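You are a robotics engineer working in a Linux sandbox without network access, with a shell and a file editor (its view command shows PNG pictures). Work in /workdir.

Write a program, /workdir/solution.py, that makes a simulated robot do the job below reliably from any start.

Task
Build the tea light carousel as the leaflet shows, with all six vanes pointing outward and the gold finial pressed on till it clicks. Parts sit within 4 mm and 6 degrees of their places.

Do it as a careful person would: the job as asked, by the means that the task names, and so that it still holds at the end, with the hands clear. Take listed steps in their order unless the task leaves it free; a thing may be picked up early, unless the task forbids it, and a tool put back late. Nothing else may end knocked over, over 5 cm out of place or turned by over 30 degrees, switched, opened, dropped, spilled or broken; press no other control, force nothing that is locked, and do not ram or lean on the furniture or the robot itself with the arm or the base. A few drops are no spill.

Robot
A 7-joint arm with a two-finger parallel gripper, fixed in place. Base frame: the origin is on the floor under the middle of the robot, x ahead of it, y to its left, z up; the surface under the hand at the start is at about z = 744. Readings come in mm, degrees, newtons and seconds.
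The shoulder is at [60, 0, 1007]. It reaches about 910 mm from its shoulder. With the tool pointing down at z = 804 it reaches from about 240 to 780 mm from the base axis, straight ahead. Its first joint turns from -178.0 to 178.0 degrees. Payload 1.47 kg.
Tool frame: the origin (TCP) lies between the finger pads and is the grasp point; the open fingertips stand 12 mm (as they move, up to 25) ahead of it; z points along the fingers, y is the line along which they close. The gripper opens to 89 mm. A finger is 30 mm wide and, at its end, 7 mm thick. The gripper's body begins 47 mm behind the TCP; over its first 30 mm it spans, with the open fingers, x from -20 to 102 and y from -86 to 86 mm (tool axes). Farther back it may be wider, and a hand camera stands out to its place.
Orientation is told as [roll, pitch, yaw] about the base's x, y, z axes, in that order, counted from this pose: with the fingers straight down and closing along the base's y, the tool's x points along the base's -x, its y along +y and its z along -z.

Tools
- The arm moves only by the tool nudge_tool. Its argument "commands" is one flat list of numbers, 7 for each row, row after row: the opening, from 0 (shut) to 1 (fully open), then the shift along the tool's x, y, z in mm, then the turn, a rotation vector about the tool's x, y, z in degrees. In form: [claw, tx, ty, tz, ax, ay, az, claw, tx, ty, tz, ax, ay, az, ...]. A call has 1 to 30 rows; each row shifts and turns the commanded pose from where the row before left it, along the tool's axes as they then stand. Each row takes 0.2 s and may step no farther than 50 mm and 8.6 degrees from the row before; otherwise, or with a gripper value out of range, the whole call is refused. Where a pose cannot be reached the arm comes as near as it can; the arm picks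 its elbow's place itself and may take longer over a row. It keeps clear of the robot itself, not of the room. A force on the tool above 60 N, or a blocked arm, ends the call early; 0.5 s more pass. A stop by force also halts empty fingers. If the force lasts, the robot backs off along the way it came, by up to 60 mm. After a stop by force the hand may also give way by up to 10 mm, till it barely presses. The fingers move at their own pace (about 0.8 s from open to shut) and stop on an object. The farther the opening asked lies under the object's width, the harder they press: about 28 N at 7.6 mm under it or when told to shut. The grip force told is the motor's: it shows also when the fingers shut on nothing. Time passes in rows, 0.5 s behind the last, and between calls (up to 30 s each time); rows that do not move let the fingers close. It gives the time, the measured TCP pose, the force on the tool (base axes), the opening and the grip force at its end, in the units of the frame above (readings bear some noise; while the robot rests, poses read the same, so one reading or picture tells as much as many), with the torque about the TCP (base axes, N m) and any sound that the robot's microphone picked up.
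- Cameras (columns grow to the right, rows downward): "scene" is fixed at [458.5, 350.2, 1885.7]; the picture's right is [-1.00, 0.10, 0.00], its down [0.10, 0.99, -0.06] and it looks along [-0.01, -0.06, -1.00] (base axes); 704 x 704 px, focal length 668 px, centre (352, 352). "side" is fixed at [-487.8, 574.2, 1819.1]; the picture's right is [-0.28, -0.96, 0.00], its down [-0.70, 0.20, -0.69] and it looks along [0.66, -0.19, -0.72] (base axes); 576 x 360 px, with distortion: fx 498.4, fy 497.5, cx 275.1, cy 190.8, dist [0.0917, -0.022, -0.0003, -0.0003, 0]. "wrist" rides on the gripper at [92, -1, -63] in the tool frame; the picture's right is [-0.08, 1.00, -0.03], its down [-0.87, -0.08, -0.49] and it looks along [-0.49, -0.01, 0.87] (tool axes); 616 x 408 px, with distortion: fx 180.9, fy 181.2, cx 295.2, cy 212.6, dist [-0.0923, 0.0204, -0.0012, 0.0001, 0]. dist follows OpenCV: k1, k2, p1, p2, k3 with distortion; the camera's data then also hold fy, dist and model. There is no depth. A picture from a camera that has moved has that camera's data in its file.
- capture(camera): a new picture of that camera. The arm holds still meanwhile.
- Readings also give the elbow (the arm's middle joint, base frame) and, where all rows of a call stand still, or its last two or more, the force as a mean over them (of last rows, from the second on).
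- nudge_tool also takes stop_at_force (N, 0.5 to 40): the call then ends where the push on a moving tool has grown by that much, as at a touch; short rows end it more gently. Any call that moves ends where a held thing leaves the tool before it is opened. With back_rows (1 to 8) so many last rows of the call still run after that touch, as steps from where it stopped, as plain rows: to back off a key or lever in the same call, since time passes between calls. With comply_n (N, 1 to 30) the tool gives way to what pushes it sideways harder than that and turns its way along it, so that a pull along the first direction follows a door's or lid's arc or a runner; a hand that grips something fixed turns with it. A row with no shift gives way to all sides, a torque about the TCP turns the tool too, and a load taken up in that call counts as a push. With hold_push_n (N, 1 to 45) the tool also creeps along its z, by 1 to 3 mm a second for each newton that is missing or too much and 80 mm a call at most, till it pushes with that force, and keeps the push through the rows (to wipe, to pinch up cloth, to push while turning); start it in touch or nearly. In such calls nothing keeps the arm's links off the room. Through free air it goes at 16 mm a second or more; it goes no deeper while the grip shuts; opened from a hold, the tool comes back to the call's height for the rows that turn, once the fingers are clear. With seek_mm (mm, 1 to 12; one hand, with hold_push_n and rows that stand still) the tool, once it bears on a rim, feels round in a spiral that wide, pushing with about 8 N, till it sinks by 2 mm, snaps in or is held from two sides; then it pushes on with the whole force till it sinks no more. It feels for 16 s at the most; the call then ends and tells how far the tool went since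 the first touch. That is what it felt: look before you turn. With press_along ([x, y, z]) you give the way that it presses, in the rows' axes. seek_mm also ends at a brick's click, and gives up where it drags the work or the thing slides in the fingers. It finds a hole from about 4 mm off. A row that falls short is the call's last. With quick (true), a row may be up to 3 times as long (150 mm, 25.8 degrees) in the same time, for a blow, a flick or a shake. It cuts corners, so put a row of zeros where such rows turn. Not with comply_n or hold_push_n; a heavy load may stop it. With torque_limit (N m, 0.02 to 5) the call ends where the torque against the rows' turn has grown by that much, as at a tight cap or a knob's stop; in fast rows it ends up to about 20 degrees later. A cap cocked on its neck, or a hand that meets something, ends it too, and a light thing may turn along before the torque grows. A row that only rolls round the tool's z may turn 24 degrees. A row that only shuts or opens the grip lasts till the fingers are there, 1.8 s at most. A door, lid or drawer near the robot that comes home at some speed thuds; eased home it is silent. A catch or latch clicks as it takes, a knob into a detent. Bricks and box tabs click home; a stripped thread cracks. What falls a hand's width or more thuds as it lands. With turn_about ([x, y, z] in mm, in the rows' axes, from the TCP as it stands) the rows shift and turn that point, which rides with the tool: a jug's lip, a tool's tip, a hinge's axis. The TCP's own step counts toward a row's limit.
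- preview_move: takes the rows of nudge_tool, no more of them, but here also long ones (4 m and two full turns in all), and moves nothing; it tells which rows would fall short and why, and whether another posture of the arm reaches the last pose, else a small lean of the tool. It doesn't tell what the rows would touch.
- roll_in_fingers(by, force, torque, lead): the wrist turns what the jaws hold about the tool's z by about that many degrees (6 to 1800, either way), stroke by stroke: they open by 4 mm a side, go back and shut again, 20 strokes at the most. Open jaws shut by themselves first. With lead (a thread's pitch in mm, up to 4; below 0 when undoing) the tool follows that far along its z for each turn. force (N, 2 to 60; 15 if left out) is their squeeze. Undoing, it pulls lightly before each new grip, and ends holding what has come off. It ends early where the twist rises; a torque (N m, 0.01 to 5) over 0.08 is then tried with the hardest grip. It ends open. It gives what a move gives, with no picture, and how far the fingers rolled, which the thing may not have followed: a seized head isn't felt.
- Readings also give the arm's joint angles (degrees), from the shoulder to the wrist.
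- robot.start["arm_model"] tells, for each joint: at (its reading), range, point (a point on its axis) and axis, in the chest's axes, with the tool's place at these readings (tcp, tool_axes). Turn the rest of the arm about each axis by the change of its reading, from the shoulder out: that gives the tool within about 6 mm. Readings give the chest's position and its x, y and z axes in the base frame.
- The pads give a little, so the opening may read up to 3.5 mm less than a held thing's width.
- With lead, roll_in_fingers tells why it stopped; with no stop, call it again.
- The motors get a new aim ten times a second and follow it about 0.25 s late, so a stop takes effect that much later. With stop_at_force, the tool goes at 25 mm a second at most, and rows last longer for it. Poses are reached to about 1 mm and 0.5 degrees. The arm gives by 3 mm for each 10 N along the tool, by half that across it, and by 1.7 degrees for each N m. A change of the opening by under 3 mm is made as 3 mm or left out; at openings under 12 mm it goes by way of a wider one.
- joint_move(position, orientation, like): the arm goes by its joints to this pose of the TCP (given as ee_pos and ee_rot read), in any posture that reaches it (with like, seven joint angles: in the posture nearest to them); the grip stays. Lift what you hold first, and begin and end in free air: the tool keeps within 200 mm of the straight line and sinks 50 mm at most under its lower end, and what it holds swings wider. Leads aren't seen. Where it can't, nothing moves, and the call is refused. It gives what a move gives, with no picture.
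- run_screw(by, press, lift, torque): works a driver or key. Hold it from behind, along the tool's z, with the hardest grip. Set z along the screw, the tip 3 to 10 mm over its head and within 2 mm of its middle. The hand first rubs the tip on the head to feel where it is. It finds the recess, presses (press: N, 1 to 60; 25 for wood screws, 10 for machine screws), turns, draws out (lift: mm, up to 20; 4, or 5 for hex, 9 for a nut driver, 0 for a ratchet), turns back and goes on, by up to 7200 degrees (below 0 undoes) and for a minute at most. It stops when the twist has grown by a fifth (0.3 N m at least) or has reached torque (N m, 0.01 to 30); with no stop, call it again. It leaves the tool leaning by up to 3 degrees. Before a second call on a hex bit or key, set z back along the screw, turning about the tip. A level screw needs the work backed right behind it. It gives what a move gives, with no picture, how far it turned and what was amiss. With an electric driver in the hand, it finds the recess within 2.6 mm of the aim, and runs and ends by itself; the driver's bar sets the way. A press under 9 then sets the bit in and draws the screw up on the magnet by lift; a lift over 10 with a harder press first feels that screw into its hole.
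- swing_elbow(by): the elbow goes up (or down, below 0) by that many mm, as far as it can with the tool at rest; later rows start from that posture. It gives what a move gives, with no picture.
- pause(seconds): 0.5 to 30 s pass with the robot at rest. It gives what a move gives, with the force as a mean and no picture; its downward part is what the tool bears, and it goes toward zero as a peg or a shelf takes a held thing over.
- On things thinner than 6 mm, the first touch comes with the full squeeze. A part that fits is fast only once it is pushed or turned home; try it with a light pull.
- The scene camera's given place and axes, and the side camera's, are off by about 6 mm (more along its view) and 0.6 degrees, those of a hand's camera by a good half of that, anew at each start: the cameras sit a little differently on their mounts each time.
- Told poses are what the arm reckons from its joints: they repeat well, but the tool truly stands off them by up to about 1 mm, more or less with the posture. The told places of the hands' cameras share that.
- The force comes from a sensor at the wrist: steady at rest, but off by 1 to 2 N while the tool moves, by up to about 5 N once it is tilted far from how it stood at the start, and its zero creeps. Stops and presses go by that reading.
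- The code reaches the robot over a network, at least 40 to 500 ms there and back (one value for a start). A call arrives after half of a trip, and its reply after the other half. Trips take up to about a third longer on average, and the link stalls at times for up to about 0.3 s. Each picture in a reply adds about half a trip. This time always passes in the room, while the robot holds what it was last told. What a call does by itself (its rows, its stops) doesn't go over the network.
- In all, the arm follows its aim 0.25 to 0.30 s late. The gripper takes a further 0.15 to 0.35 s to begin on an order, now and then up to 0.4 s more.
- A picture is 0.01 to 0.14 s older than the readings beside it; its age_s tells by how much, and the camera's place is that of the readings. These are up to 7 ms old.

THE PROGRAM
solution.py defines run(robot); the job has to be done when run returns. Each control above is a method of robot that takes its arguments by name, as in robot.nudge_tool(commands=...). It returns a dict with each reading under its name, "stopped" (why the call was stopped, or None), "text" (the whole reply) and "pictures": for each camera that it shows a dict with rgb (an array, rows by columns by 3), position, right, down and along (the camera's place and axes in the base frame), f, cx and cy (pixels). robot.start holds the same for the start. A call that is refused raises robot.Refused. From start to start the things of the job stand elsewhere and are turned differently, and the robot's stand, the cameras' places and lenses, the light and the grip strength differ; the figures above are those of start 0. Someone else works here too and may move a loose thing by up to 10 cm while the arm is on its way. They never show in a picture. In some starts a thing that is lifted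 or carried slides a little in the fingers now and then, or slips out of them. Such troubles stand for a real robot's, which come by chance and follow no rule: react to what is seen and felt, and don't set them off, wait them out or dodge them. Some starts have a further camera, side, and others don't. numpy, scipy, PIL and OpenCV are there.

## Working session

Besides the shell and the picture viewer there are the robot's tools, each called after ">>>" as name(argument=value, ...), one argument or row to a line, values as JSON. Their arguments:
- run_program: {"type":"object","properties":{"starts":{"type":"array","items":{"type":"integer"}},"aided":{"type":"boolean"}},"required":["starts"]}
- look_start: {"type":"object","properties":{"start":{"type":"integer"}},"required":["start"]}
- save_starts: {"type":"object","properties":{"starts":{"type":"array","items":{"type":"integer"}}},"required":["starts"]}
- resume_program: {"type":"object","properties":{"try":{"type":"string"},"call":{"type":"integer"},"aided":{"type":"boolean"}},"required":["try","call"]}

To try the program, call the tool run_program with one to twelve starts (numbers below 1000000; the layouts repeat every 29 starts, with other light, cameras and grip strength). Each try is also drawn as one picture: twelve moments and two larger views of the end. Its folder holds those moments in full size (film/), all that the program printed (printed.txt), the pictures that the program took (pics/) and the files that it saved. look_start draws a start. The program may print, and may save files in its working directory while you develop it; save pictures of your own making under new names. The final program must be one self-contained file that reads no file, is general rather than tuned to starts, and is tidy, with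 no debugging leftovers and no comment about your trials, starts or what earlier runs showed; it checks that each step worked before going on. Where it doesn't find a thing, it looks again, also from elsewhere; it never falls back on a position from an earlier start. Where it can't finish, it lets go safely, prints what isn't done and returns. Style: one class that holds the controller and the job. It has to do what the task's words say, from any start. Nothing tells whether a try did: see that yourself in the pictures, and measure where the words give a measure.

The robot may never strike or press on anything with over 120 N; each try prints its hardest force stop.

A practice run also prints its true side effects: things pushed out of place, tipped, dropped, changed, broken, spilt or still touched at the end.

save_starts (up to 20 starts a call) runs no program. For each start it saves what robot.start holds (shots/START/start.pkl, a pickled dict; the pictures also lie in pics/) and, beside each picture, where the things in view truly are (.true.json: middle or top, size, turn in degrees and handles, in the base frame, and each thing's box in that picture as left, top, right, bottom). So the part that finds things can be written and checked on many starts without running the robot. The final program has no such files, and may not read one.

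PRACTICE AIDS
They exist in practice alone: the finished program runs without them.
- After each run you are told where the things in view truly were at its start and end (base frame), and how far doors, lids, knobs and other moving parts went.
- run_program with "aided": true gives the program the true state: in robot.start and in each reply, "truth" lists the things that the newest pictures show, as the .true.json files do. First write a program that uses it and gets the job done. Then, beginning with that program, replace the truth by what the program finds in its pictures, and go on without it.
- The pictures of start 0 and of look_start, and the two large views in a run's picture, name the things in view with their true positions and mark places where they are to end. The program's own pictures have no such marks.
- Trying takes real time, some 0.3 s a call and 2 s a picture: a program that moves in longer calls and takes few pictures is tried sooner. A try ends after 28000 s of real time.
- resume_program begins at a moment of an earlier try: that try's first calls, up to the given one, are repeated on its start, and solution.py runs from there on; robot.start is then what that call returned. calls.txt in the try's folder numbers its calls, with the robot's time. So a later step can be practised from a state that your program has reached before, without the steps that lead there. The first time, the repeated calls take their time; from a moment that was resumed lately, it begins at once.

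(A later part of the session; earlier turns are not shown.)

>>> run_program(
  starts=[45,48,66,88,90,91,76,64],
)

```text
start 45: the program ran to its end; ended at 509 s after 211 calls; force stops 0; side effects: none; picture: runs/036_start45/film.png
truly, at the start (base frame, mm): carousel base middle [419.0, 192.0, 768.0], turned -96.0 degrees; tea light middle [549.0, -286.0, 752.0], turned -97.0 degrees; tea light middle [538.0, -92.0, 752.0], turned 157.0 degrees; tea light middle [235.0, 260.0, 752.0], turned -47.0 degrees; tea light middle [603.0, 145.0, 752.0], turned 152.0 degrees; carousel spindle middle [499.0, 47.0, 848.0], turned 163.0 degrees; turntable middle [245.0, 377.0, 758.0], turned 176.0 degrees; fir tree middle [339.0, -73.0, 772.0], turned 169.0 degrees; fir tree middle [760.0, -137.0, 772.0], turned -174.0 degrees; fir tree middle [276.0, -2.0, 772.0], turned -50.0 degrees; fir tree middle [458.0, -224.0, 772.0], turned -46.0 degrees; vane hub middle [471.0, -104.0, 752.0], turned -51.0 degrees; wooden vane middle [675.0, 477.0, 751.0], turned -24.0 degrees; wooden vane middle [521.0, 581.0, 751.0], turned 71.0 degrees; wooden vane middle [328.0, 715.0, 751.0], turned 112.0 degrees; wooden vane middle [446.0, 439.0, 770.0], turned 7.0 degrees
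truly, at the end (base frame, mm): carousel base middle [419.0, 192.0, 768.0], turned -96.0 degrees; tea light middle [549.0, -286.0, 752.0], turned -97.0 degrees; tea light middle [538.0, -92.0, 752.0], turned 157.0 degrees; tea light middle [235.0, 260.0, 752.0], turned -47.0 degrees; tea light middle [603.0, 145.0, 752.0], turned 152.0 degrees; carousel spindle middle [499.0, 47.0, 848.0], turned 163.0 degrees; turntable middle [245.0, 377.0, 758.0], turned 176.0 degrees; fir tree middle [339.0, -73.0, 772.0], turned 169.0 degrees; fir tree middle [760.0, -137.0, 772.0], turned -174.0 degrees; fir tree middle [276.0, -2.0, 772.0], turned -50.0 degrees; fir tree middle [458.0, -224.0, 772.0], turned -46.0 degrees; vane hub middle [471.0, -104.0, 752.0], turned -51.0 degrees; wooden vane middle [423.0, -339.0, 751.0], turned -131.0 degrees; wooden vane middle [576.0, -188.0, 755.0], turned -30.0 degrees; wooden vane middle [300.0, 465.0, 751.0], turned -7.0 degrees; wooden vane middle [446.0, 439.0, 770.0], turned 7.0 degrees

start 48: the program ran to its end; ended at 490 s after 222 calls; force stops 0; side effects: none; picture: runs/036_start48/film.png
truly, at the start (base frame, mm): carousel base middle [393.0, 145.0, 772.0], turned 48.0 degrees; tea light middle [357.0, -167.0, 756.0], turned -28.0 degrees; tea light middle [506.0, -188.0, 756.0], turned 107.0 degrees; tea light middle [678.0, -107.0, 756.0], turned -96.0 degrees; tea light middle [358.0, 657.0, 756.0], turned 77.0 degrees; carousel spindle middle [586.0, -41.0, 852.0], turned 111.0 degrees; turntable middle [329.0, 337.0, 762.0], turned -52.0 degrees; fir tree middle [485.0, -123.0, 776.0], turned 3.0 degrees; fir tree middle [741.0, -110.0, 776.0], turned -153.0 degrees; fir tree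 middle [516.0, -9.0, 776.0], turned -22.0 degrees; fir tree middle [664.0, 119.0, 776.0], turned 146.0 degrees; vane hub middle [340.0, -65.0, 756.0], turned -90.0 degrees; wooden vane middle [259.0, 536.0, 755.0], turned 62.0 degrees; wooden vane middle [543.0, 651.0, 755.0], turned 83.0 degrees; wooden vane middle [281.0, 426.0, 755.0], turned 180.0 degrees; wooden vane middle [661.0, 489.0, 756.0], turned -50.0 degrees
truly, at the end (base frame, mm): carousel base middle [393.0, 145.0, 772.0], turned 48.0 degrees; tea light middle [357.0, -167.0, 756.0], turned -28.0 degrees; tea light middle [506.0, -188.0, 756.0], turned 107.0 degrees; tea light middle [678.0, -107.0, 756.0], turned -96.0 degrees; tea light middle [358.0, 657.0, 756.0], turned 77.0 degrees; carousel spindle middle [586.0, -41.0, 852.0], turned 111.0 degrees; turntable middle [329.0, 337.0, 762.0], turned -52.0 degrees; fir tree middle [485.0, -123.0, 776.0], turned 3.0 degrees; fir tree middle [741.0, -110.0, 776.0], turned -153.0 degrees; fir tree middle [516.0, -9.0, 776.0], turned -22.0 degrees; fir tree middle [664.0, 119.0, 776.0], turned 146.0 degrees; vane hub middle [340.0, -65.0, 756.0], turned -90.0 degrees; wooden vane middle [423.0, -280.0, 755.0], turned -161.0 degrees; wooden vane middle [567.0, 92.0, 760.0], turned -60.0 degrees; wooden vane middle [281.0, 426.0, 755.0], turned 180.0 degrees; wooden vane middle [483.0, -347.0, 760.0], turned -125.0 degrees

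start 66: the program ran to its end; ended at 414 s after 206 calls; force stops 0; side effects: none; picture: runs/036_start66/film.png
truly, at the start (base frame, mm): carousel base middle [424.0, 284.0, 756.0], turned -33.0 degrees; tea light middle [671.0, 124.0, 739.0], turned -40.0 degrees; tea light middle [638.0, -99.0, 739.0], turned -155.0 degrees; tea light middle [439.0, 23.0, 739.0], turned 180.0 degrees; tea light middle [519.0, 125.0, 739.0], turned -12.0 degrees; carousel spindle middle [587.0, 186.0, 838.0], turned -78.0 degrees; turntable middle [206.0, 383.0, 745.0], turned -137.0 degrees; fir tree middle [684.0, 4.0, 760.0], turned -141.0 degrees; fir tree middle [657.0, 242.0, 760.0], turned 151.0 degrees; fir tree middle [501.0, 70.0, 760.0], turned -110.0 degrees; fir tree middle [645.0, 318.0, 760.0], turned -124.0 degrees; vane hub middle [155.0, 566.0, 739.0], turned 112.0 degrees; wooden vane middle [215.0, 768.0, 738.0], turned -15.0 degrees; wooden vane middle [359.0, 608.0, 738.0], turned -142.0 degrees; wooden vane middle [83.0, 486.0, 738.0], turned -100.0 degrees; wooden vane middle [52.0, 700.0, 738.0], turned -52.0 degrees
truly, at the end (base frame, mm): carousel base middle [424.0, 284.0, 756.0], turned -33.0 degrees; tea light middle [671.0, 124.0, 739.0], turned -40.0 degrees; tea light middle [638.0, -99.0, 739.0], turned -155.0 degrees; tea light middle [439.0, 23.0, 739.0], turned 180.0 degrees; tea light middle [519.0, 125.0, 739.0], turned -12.0 degrees; carousel spindle middle [587.0, 186.0, 838.0], turned -78.0 degrees; turntable middle [206.0, 383.0, 745.0], turned -137.0 degrees; fir tree middle [684.0, 4.0, 760.0], turned -141.0 degrees; fir tree middle [657.0, 242.0, 760.0], turned 151.0 degrees; fir tree middle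 [501.0, 70.0, 760.0], turned -110.0 degrees; fir tree middle [645.0, 318.0, 760.0], turned -124.0 degrees; vane hub middle [155.0, 567.0, 739.0], turned 112.0 degrees; wooden vane middle [578.0, 20.0, 738.0], turned -101.0 degrees; wooden vane middle [182.0, 520.0, 738.0], turned 51.0 degrees; wooden vane middle [78.0, 477.0, 738.0], turned -97.0 degrees; wooden vane middle [438.0, 107.0, 738.0], turned -6.0 degrees

start 88: the program ran to its end; ended at 110 s after 56 calls; force stops 0; side effects: none; picture: runs/036_start88/film.png
truly, at the start (base frame, mm): carousel base middle [492.0, 111.0, 767.0], turned -98.0 degrees; tea light middle [298.0, -192.0, 750.0], turned -135.0 degrees; tea light middle [429.0, -369.0, 750.0], turned -98.0 degrees; tea light middle [421.0, -276.0, 750.0], turned -154.0 degrees; tea light middle [601.0, -405.0, 750.0], turned -43.0 degrees; carousel spindle middle [449.0, -111.0, 849.0], turned -30.0 degrees; turntable middle [387.0, 374.0, 756.0], turned 145.0 degrees; fir tree middle [703.0, 152.0, 771.0], turned -23.0 degrees; fir tree middle [663.0, 102.0, 771.0], turned -75.0 degrees; fir tree middle [342.0, -288.0, 771.0], turned -164.0 degrees; fir tree middle [505.0, -294.0, 771.0], turned -105.0 degrees; vane hub middle [625.0, 605.0, 750.0], turned 86.0 degrees; wooden vane middle [665.0, 255.0, 749.0], turned 72.0 degrees; wooden vane middle [410.0, 572.0, 749.0], turned 120.0 degrees; wooden vane middle [606.0, 454.0, 755.0], turned 77.0 degrees; wooden vane middle [343.0, 193.0, 749.0], turned -83.0 degrees
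truly, at the end (base frame, mm): carousel base middle [492.0, 111.0, 767.0], turned -98.0 degrees; tea light middle [298.0, -192.0, 750.0], turned -135.0 degrees; tea light middle [429.0, -369.0, 750.0], turned -98.0 degrees; tea light middle [421.0, -276.0, 750.0], turned -154.0 degrees; tea light middle [601.0, -405.0, 750.0], turned -43.0 degrees; carousel spindle middle [449.0, -111.0, 849.0], turned -30.0 degrees; turntable middle [387.0, 374.0, 756.0], turned 145.0 degrees; fir tree middle [703.0, 152.0, 771.0], turned -23.0 degrees; fir tree middle [663.0, 102.0, 771.0], turned -75.0 degrees; fir tree middle [342.0, -288.0, 771.0], turned -164.0 degrees; fir tree middle [505.0, -294.0, 771.0], turned -105.0 degrees; vane hub middle [625.0, 605.0, 750.0], turned 86.0 degrees; wooden vane middle [665.0, 255.0, 749.0], turned 72.0 degrees; wooden vane middle [410.0, 572.0, 749.0], turned 120.0 degrees; wooden vane middle [606.0, 454.0, 755.0], turned 77.0 degrees; wooden vane middle [343.0, 193.0, 749.0], turned -83.0 degrees

start 90: the program ran to its end; ended at 434 s after 226 calls; force stops 0; side effects: none; picture: runs/036_start90/film.png
truly, at the start (base frame, mm): carousel base middle [273.0, 329.0, 755.0], turned -142.0 degrees; tea light middle [452.0, 183.0, 739.0], turned -180.0 degrees; tea light middle [517.0, 405.0, 739.0], turned -65.0 degrees; tea light middle [627.0, 448.0, 739.0], turned -89.0 degrees; tea light middle [759.0, 125.0, 739.0], turned 117.0 degrees; carousel spindle middle [494.0, 267.0, 837.0], turned 114.0 degrees; turntable middle [101.0, 470.0, 745.0], turned 169.0 degrees; fir tree middle [478.0, 496.0, 759.0], turned 76.0 degrees; fir tree middle [384.0, 161.0, 759.0], turned 8.0 degrees; fir tree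 middle [621.0, 246.0, 759.0], turned -80.0 degrees; fir tree middle [588.0, 324.0, 759.0], turned 24.0 degrees; vane hub middle [1.0, 499.0, 739.0], turned 59.0 degrees; wooden vane middle [125.0, 792.0, 738.0], turned 70.0 degrees; wooden vane middle [-83.0, 734.0, 738.0], turned 77.0 degrees; wooden vane middle [177.0, 674.0, 738.0], turned -113.0 degrees; wooden vane middle [-98.0, 587.0, 738.0], turned -109.0 degrees
truly, at the end (base frame, mm): carousel base middle [273.0, 329.0, 755.0], turned -142.0 degrees; tea light middle [452.0, 183.0, 739.0], turned -180.0 degrees; tea light middle [517.0, 405.0, 739.0], turned -65.0 degrees; tea light middle [627.0, 448.0, 739.0], turned -89.0 degrees; tea light middle [759.0, 125.0, 739.0], turned 117.0 degrees; carousel spindle middle [494.0, 267.0, 837.0], turned 114.0 degrees; turntable middle [101.0, 470.0, 745.0], turned 169.0 degrees; fir tree middle [482.0, 497.0, 759.0], turned 76.0 degrees; fir tree middle [384.0, 161.0, 759.0], turned 8.0 degrees; fir tree middle [621.0, 246.0, 759.0], turned -80.0 degrees; fir tree middle [588.0, 324.0, 759.0], turned 24.0 degrees; vane hub middle [1.0, 499.0, 739.0], turned 59.0 degrees; wooden vane middle [423.0, 477.0, 738.0], turned 14.0 degrees; wooden vane middle [668.0, 63.0, 742.0], turned -1.0 degrees; wooden vane middle [509.0, 113.0, 738.0], turned -79.0 degrees; wooden vane middle [-104.0, 564.0, 738.0], turned -115.0 degrees

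start 91: the program ran to its end; ended at 454 s after 213 calls; force stops 0; side effects: none; picture: runs/036_start91/film.png
truly, at the start (base frame, mm): carousel base middle [595.0, 297.0, 755.0], turned -50.0 degrees; tea light middle [708.0, 19.0, 738.0], turned 155.0 degrees; tea light middle [301.0, 267.0, 738.0], turned 11.0 degrees; tea light middle [781.0, -103.0, 738.0], turned 23.0 degrees; tea light middle [371.0, 223.0, 738.0], turned 124.0 degrees; carousel spindle middle [642.0, 141.0, 837.0], turned -31.0 degrees; turntable middle [270.0, 366.0, 744.0], turned -26.0 degrees; fir tree middle [778.0, 188.0, 759.0], turned 85.0 degrees; fir tree middle [494.0, -21.0, 759.0], turned -60.0 degrees; fir tree middle [584.0, -18.0, 759.0], turned -98.0 degrees; fir tree middle [416.0, 75.0, 759.0], turned -173.0 degrees; vane hub middle [434.0, 263.0, 738.0], turned 150.0 degrees; wooden vane middle [412.0, 632.0, 737.0], turned 74.0 degrees; wooden vane middle [123.0, 577.0, 737.0], turned -68.0 degrees; wooden vane middle [272.0, 752.0, 737.0], turned 72.0 degrees; wooden vane middle [237.0, 500.0, 737.0], turned 33.0 degrees
truly, at the end (base frame, mm): carousel base middle [595.0, 297.0, 755.0], turned -50.0 degrees; tea light middle [708.0, 19.0, 738.0], turned 155.0 degrees; tea light middle [301.0, 267.0, 738.0], turned 11.0 degrees; tea light middle [781.0, -103.0, 738.0], turned 23.0 degrees; tea light middle [371.0, 223.0, 738.0], turned 124.0 degrees; carousel spindle middle [642.0, 141.0, 837.0], turned -31.0 degrees; turntable middle [270.0, 366.0, 744.0], turned -26.0 degrees; fir tree middle [778.0, 188.0, 759.0], turned 85.0 degrees; fir tree middle [494.0, -21.0, 759.0], turned -60.0 degrees; fir tree middle [584.0,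 -18.0, 759.0], turned -98.0 degrees; fir tree middle [416.0, 75.0, 759.0], turned -173.0 degrees; vane hub middle [434.0, 263.0, 738.0], turned 150.0 degrees; wooden vane middle [427.0, 340.0, 737.0], turned 5.0 degrees; wooden vane middle [127.0, 613.0, 743.0], turned 124.0 degrees; wooden vane middle [519.0, 36.0, 741.0], turned -53.0 degrees; wooden vane middle [237.0, 500.0, 737.0], turned 33.0 degrees

start 76: the program ran to its end; ended at 587 s after 325 calls; force stops 0; side effects: none; picture: runs/036_start76/film.png
truly, at the start (base frame, mm): carousel base middle [489.0, 231.0, 766.0], turned -33.0 degrees; tea light middle [726.0, 209.0, 750.0], turned 1.0 degrees; tea light middle [512.0, -21.0, 750.0], turned 60.0 degrees; tea light middle [607.0, 116.0, 750.0], turned 153.0 degrees; tea light middle [359.0, 136.0, 750.0], turned -78.0 degrees; carousel spindle middle [669.0, 19.0, 844.0], turned -156.0 degrees; turntable middle [298.0, 270.0, 756.0], turned 144.0 degrees; fir tree middle [599.0, -23.0, 770.0], turned -57.0 degrees; fir tree middle [707.0, -99.0, 770.0], turned 45.0 degrees; fir tree middle [711.0, -50.0, 770.0], turned 19.0 degrees; fir tree middle [811.0, 1.0, 770.0], turned 138.0 degrees; vane hub middle [667.0, -230.0, 750.0], turned 52.0 degrees; wooden vane middle [266.0, 606.0, 750.0], turned 57.0 degrees; wooden vane middle [430.0, 654.0, 750.0], turned 137.0 degrees; wooden vane middle [660.0, 332.0, 750.0], turned -73.0 degrees; wooden vane middle [424.0, 481.0, 768.0], turned 47.0 degrees
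truly, at the end (base frame, mm): carousel base middle [489.0, 231.0, 766.0], turned -33.0 degrees; tea light middle [726.0, 209.0, 750.0], turned 1.0 degrees; tea light middle [512.0, -21.0, 750.0], turned 60.0 degrees; tea light middle [607.0, 116.0, 750.0], turned 153.0 degrees; tea light middle [359.0, 136.0, 750.0], turned -78.0 degrees; carousel spindle middle [669.0, 19.0, 844.0], turned -156.0 degrees; turntable middle [298.0, 270.0, 756.0], turned 144.0 degrees; fir tree middle [599.0, -23.0, 770.0], turned -57.0 degrees; fir tree middle [707.0, -99.0, 770.0], turned 45.0 degrees; fir tree middle [711.0, -50.0, 770.0], turned 19.0 degrees; fir tree middle [811.0, 1.0, 770.0], turned 138.0 degrees; vane hub middle [667.0, -230.0, 750.0], turned 52.0 degrees; wooden vane middle [554.0, 39.0, 750.0], turned -47.0 degrees; wooden vane middle [277.0, 440.0, 750.0], turned -52.0 degrees; wooden vane middle [306.0, 403.0, 750.0], turned 12.0 degrees; wooden vane middle [424.0, 481.0, 768.0], turned 47.0 degrees

start 64: the program ran to its end; ended at 327 s after 166 calls; force stops 0; side effects: none; picture: runs/036_start64/film.png
truly, at the start (base frame, mm): carousel base middle [495.0, 78.0, 764.0], turned -79.0 degrees; tea light middle [444.0, -261.0, 748.0], turned -9.0 degrees; tea light middle [381.0, -187.0, 748.0], turned -73.0 degrees; tea light middle [352.0, -97.0, 748.0], turned 45.0 degrees; tea light middle [632.0, -342.0, 748.0], turned -64.0 degrees; carousel spindle middle [572.0, -147.0, 842.0], turned -48.0 degrees; turntable middle [324.0, 248.0, 753.0], turned 151.0 degrees; fir tree middle [676.0, -185.0, 767.0], turned -83.0 degrees; fir tree middle [680.0, -12.0, 767.0], turned 68.0 degrees; fir tree middle [628.0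, 92.0, 767.0], turned 133.0 degrees; fir tree middle [462.0, -391.0, 767.0], turned -117.0 degrees; vane hub middle [305.0, -312.0, 748.0], turned 54.0 degrees; wooden vane middle [684.0, 394.0, 747.0], turned -60.0 degrees; wooden vane middle [497.0, 608.0, 747.0], turned 131.0 degrees; wooden vane middle [557.0, 390.0, 765.0], turned 0.0 degrees; wooden vane middle [584.0, 296.0, 747.0], turned 145.0 degrees
truly, at the end (base frame, mm): carousel base middle [495.0, 78.0, 764.0], turned -79.0 degrees; tea light middle [444.0, -261.0, 748.0], turned -9.0 degrees; tea light middle [381.0, -187.0, 748.0], turned -73.0 degrees; tea light middle [352.0, -97.0, 748.0], turned 45.0 degrees; tea light middle [632.0, -342.0, 748.0], turned -64.0 degrees; carousel spindle middle [572.0, -147.0, 842.0], turned -48.0 degrees; turntable middle [324.0, 248.0, 753.0], turned 151.0 degrees; fir tree middle [676.0, -185.0, 767.0], turned -83.0 degrees; fir tree middle [680.0, -12.0, 767.0], turned 68.0 degrees; fir tree middle [628.0, 92.0, 767.0], turned 133.0 degrees; fir tree middle [462.0, -391.0, 767.0], turned -117.0 degrees; vane hub middle [305.0, -312.0, 748.0], turned 54.0 degrees; wooden vane middle [364.0, -425.0, 747.0], turned -135.0 degrees; wooden vane middle [421.0, 330.0, 752.0], turned -42.0 degrees; wooden vane middle [557.0, 390.0, 765.0], turned 0.0 degrees; wooden vane middle [582.0, 297.0, 747.0], turned 143.0 degrees
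```

```bash
cd /workdir; for d in runs/036_*; do echo "## $d"; grep -E "^RES|Error|Trouble|line " $d/printed.txt | sed 's/^RES //; s/array//g; s/  */ /g' | awk '/^ held|^ FAIL/{printf "%s",$0;next}{printf "\n%s",$0}'; echo; done
```

```text
## runs/036_start45

try up 0.86 r 760 sw 15 lean -45 butt w 15.0 held 10.8
try up 0.86 r 730 sw 15 lean -15 butt w 16.9 held 14.8
try up 0.86 r 699 sw 30 lean -45 neck w 20.0 held 12.1 FAIL the vane sits badly in the fingers
try up 0.86 r 607 sw 30 lean -45 neck w 20.0 held 14.8
try up 0.17 r 569 sw 45 lean -45 butt w 25.2 held 11.5
try up 0.86 r 546 sw 15 lean -30 butt w 18.4 held 10.4
push up -0.86 (([ 44., -31.]), 29) (([3., 1.]), -1) up -0.86
push up 0.86 (([45., 31.]), -27) (([16., -0.]), -2) up 0.86 FAIL the vane cannot be reached
## runs/036_start48

try up 0.86 r 772 sw 30 lean -30 neck w 20.0 held 12.3 FAIL the vane sits badly in the fingers
try up 0.75 r 779 sw 45 lean -30 butt w 21.5 held 10.9
try up 0.86 r 544 sw 15 lean -45 neck w 20.0 held 11.5 FAIL the vane sits badly in the fingers
try up 0.86 r 521 sw 45 lean -45 neck w 20.0 held 12.0 FAIL the vane sits badly in the fingers
try up 0.86 r 620 sw 30 lean -45 neck w 20.5 held 12.0
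try up 0.86 r 528 sw 30 lean -45 butt w 15.9 held 10.4 FAIL the vane sits badly in the fingers
push up -0.97 (([ 43., -34.]), 30) (([23., -7.]), 9) up -0.97 FAIL the vane cannot be reached
push up 0.17 (([43., 34.]), -31) (([19., 4.]), -7) up 0.17
## runs/036_start64

try up 0.86 r 739 sw 45 lean -30 neck w 19.9 held 13.1
try up 0.86 r 744 sw 45 lean -45 butt w 15.5 held 12.8
try up 0.86 r 637 sw 15 lean -15 neck w 14.6 FAIL a vane is not where it was seen
try up -0.97 r 696 sw 30 lean -15 butt w 13.4 held 10.9 FAIL there is no room to put the vane down FAIL the vane left the fingers
try up -0.97 r 699 sw 15 lean 0 butt w 13.4 held 10.4 FAIL there is no room to put the vane down FAIL the vane left the fingers FAIL the vane cannot be reached
push up 0.86 (([ 47., -27.]), 24) (([30., -2.]), 4) up 0.86
## runs/036_start66

try up 0.86 r 790 sw 45 lean -30 neck w 20.2 held 10.8 FAIL the vane sits badly in the fingers
try up 0.86 r 738 sw 30 lean 0 butt w 23.1 held 15.2 FAIL the vane sits badly in the fingers
try up 0.86 r 719 sw 15 lean 15 neck w 22.1 held 21.2
try up 0.86 r 506 sw 15 lean 15 butt w 15.0 held 11.2 FAIL a vane is not where it was seen
try up 0.86 r 506 sw 45 lean -45 butt w 16.5 held 11.2
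push up 0.99 (([ 40., -36.]), 30) (([19., 3.]), -9) up 0.86
push up 0.86 (([48., 21.]), -24) (([ 9., -6.]), 3) up 0.86
push up 0.86 (([ 46., -29.]), 24) (([31., -4.]), 4) up 0.86
## runs/036_start76

try up 0.75 r 741 sw 30 lean -30 neck w 20.0 held 11.9 FAIL the vane sits badly in the fingers
try up 0.86 r 699 sw 15 lean 15 butt w 14.2 held 14.5
try up 0.86 r 674 sw 15 lean 30 butt w 20.8 held 19.1
try up 0.75 r 600 sw 30 lean -15 butt w 17.6 held 10.4
try up 0.86 r 505 sw 15 lean -45 butt w 14.6 held 14.5
try up 0.86 r 530 sw 30 lean -45 butt w 14.6 held 10.4 FAIL the vane sits badly in the fingers
push up 0.86 (([47., 23.]), -28) (([20., -2.]), -1) up 0.86
push up 0.86 (([41., 36.]), -32) (([15., 0.]), -1) up 0.86
push up 0.91 (([48., 22.]), -27) (([43., 73.]), -72) up 0.86
## runs/036_start88

try up 0.86 r 808 sw 30 lean -45 neck w 20.1 held 12.5 FAIL the vane sits badly in the fingers
 File "solution.py", line 2219, in run
 File "solution.py", line 2249, in run
AttributeError: 'NoneType' object has no attribute 'swing'
## runs/036_start90

try up 0.86 r 752 sw 45 lean -15 butt w 17.2 held 10.8
try up 0.86 r 707 sw 45 lean -45 butt w 17.2 held 10.8 FAIL the vane left the fingers
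try up -0.97 r 662 sw 45 lean -30 butt w 14.0 held 10.8
try up 0.86 r 727 sw 45 lean 30 butt w 14.8 held 10.8 FAIL the vane sits badly in the fingers
try up 0.86 r 664 sw 30 lean -45 butt w 17.2 held 10.8
try up 0.86 r 641 sw 45 lean 30 butt w 14.8 held 10.8 FAIL the vane sits badly in the fingers
push up 0.86 (([46., 28.]), -27) (([25., 6.]), -6) up 0.86
push up -0.97 (([ 49., -26.]), 21) (([ 37., -10.]), 14) up -0.97
push up 0.86 (([43., 34.]), -29) (([19., 2.]), -3) up 0.86
## runs/036_start91

try up 0.86 r 736 sw 15 lean -30 butt w 18.9 held 10.8 FAIL the vane left the fingers
try up 0.86 r 679 sw 45 lean -45 butt w 17.4 held 10.8 FAIL the vane sits badly in the fingers
try up 0.86 r 621 sw 45 lean 15 butt w 15.0 held 10.8
try up 0.86 r 581 sw 15 lean 15 neck w 22.0 FAIL a vane is not where it was seen
try up 0.86 r 636 sw 45 lean 0 butt w 15.4 FAIL the fingers missed the vane
try up 0.17 r 645 sw 45 lean 30 neck w 15.1 held 12.0
push up 0.86 (([ 46., -27.]), 25) (([28., -0.]), 3) up 0.86
push up -0.97 (([44., 32.]), -26) (([28., 7.]), -13) up -0.97
push up 0.17 (([ 48., -25.]), 20) (([44., -8.]), 4) up 0.17
```

```bash
cd /workdir; dev/x "
S=[]
for d in sorted(glob.glob('runs/036_*')):
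    s=int(d.split('start')[1]);n=0;R=Run((36,s))
    for l in open(d+'/printed.txt'):
        if l[0].isdigit(): n=int(l.split()[0])
        if l.startswith('RES try'): w=l[8:].strip()
        if 'sits badly' in l: k=max(k for k in R.L if k<=n);S.append((36,s,k,None,75));print(s,k,w)
near(S[:12],340,4)
"; grep -n -B14 "not where" runs/036_start64/printed.txt | head -30 | cut -c1-170; grep -B8 "not where" runs/036_start91/printed.txt | head -30 | cut -c1-170
```

```text
45 76 up 0.86 r 699 sw 30 lean -45 neck w 20.0
48 37 up 0.86 r 772 sw 30 lean -30 neck w 20.0
48 82 up 0.86 r 544 sw 15 lean -45 neck w 20.0
48 106 up 0.86 r 521 sw 45 lean -45 neck w 20.0
48 149 up 0.86 r 528 sw 30 lean -45 butt w 15.9
66 38 up 0.86 r 790 sw 45 lean -30 neck w 20.2
66 62 up 0.86 r 738 sw 30 lean 0 butt w 23.1
76 35 up 0.75 r 741 sw 30 lean -30 neck w 20.0
76 192 up 0.86 r 530 sw 30 lean -45 butt w 14.6
88 38 up 0.86 r 808 sw 30 lean -45 neck w 20.1
90 98 up 0.86 r 727 sw 45 lean 30 butt w 14.8
90 140 up 0.86 r 641 sw 45 lean 30 butt w 14.8
91 64 up 0.86 r 679 sw 45 lean -45 butt w 17.4
29-51 92s   plan False 18.74 az 74 z [ 0.19  0.68 -0.71] gc 15.4 SWING 45 cpu 0.4
30-RES try up 0.86 r 744 sw 45 lean -45 butt w 15.5
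31-54 98s   feel True off [-0.39  0.06  0.46] F [2.1, -2.3, -2.0]
32-55 99s   fingers 0.0 13.1 27.7 F [1.8, -3.2, 1.2]
33-56 99s   inhand False [ 0.03 -1.25  0.04] [-0.84 -0.    0.84]
34-RES   held 12.8
35-58 102s   inhand False [-0.02 -0.2  -0.04] [ 0.16 -0.02 -0.28] [0.24 0.26] 0.19
36-58 102s PUTDOWN
37-62 118s   feel True off [-0.06 -0.24  0.18] F [2.3, -0.3, -1.3]
38-63 119s   fingers 47.1 47.2 0.0 F [2.1, -0.6, -1.9]
39-64 121s   plan False 6.81 az -35 z [ 0.21 -0.15 -0.97] gc 2.1 SWING 15 cpu 0.5
40-72 136s   recognise vane {} True 1.07 [614. 314. 758.] [ 0.56 -0.01  0.01] 0.86
41-72 136s   plan False 4.37 az -35 z [ 0.21 -0.15 -0.97] gc 2.1 SWING 15 cpu 0.5
42-RES try up 0.86 r 637 sw 15 lean -15 neck w 14.6
43:RES   FAIL a vane is not where it was seen
87 166s   inhand False [-0.11  0.17 -0.08] [-0.09  0.79 -0.28] [0.43 0.48] 0.32
  ! 90  ['heard: thud'] [-0.8, 0.1, -0.1]
90 174s   fingers 60.0 60.0 0.1 F [-0.8, 0.1, -0.1]
94 181s survey {}
94 181s   plan False -13.34 az 17 z [-0.25 -0.08 -0.97] gc -14.4 SWING 15 cpu 0.4
100 192s   recognise vane {} True 1.03 [104. 580. 749.] [ 1.17 -1.82 -0.03] 0.86
100 192s   plan False -13.56 az 17 z [-0.25 -0.08 -0.97] gc -14.4 SWING 15 cpu 0.3
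RES try up 0.86 r 581 sw 15 lean 15 neck w 22.0
RES   FAIL a vane is not where it was seen
```

View /workdir/v/a.png

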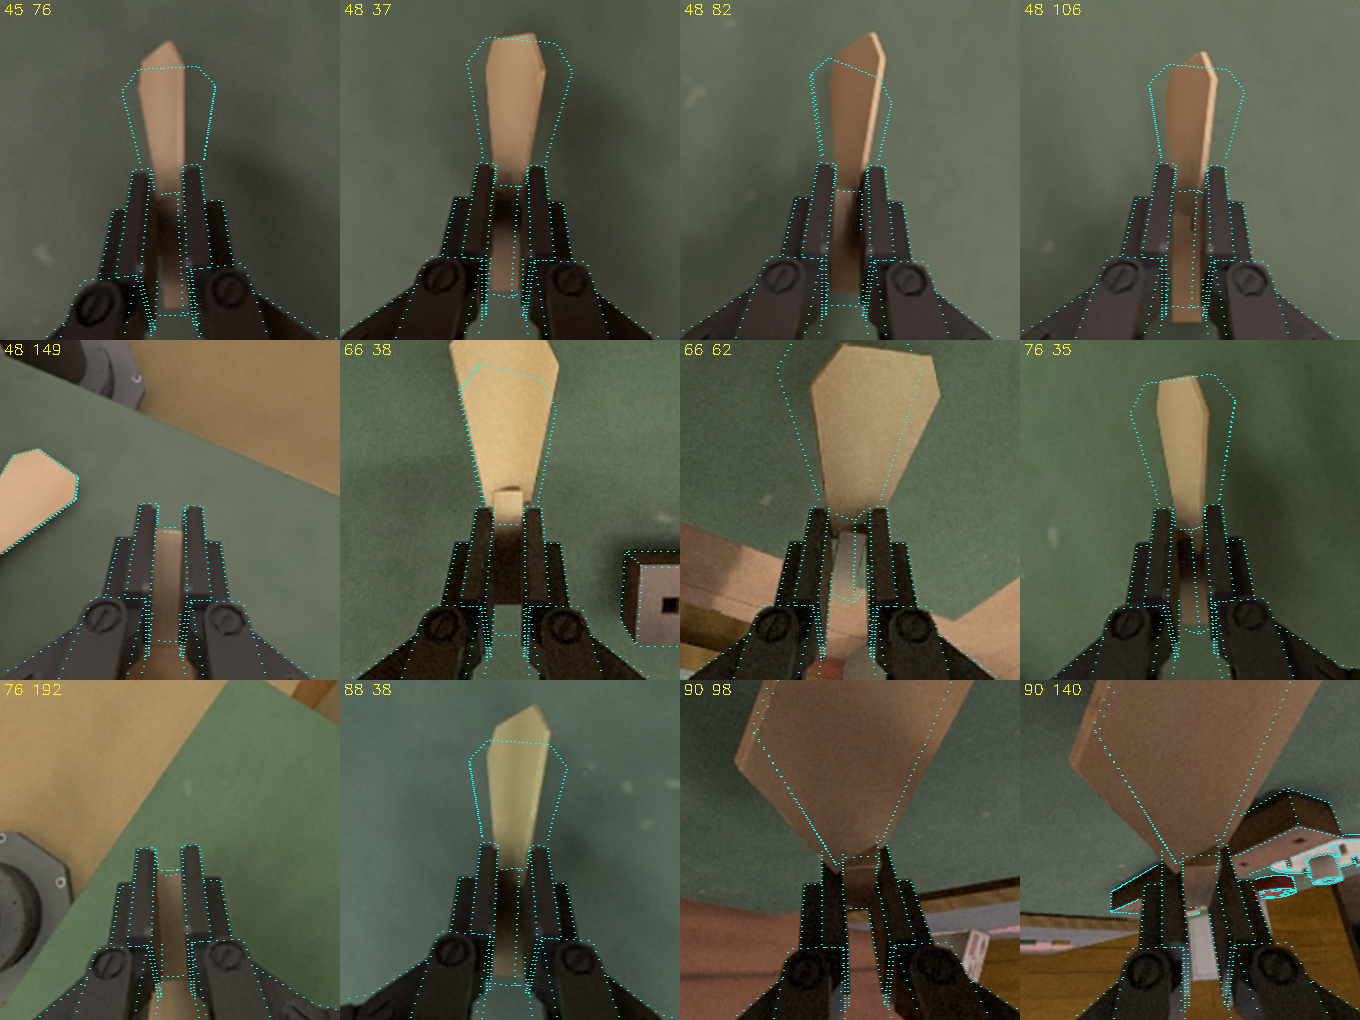

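```bash
cd /workdir; grep -B6 "not where" runs/036_start66/printed.txt | cut -c1-150; dev/x "
S=[]
for s,n in ((64,72),(91,100)):
    R=Run((36,s));ks=sorted(k for k in R.L if k>=n)[:2];S+=[(36,s,k,'vane',90,'before') for k in ks]
near(S,340,4)
"
```

```text
105 196s   inhand False [0.07 0.01 0.01] [0.41 0.16 0.04] [0.43 0.43] 0.32
105 196s PUTDOWN
108 207s   feel True off [-0.29 -0.21 -0.02] F [0.1, 0.4, -0.2]
109 208s   fingers 45.2 44.8 0.1 F [0.1, 0.4, -0.1]
110 211s   plan False 18.25 az 135 z [-0.5   0.5  -0.71] gc 15.4 SWING 45 cpu 0.6
118 222s   recognise vane {} False 0.32 [534.  20. 750.] [0. 0. 0.] 0.86
RES   FAIL a vane is not where it was seen
```

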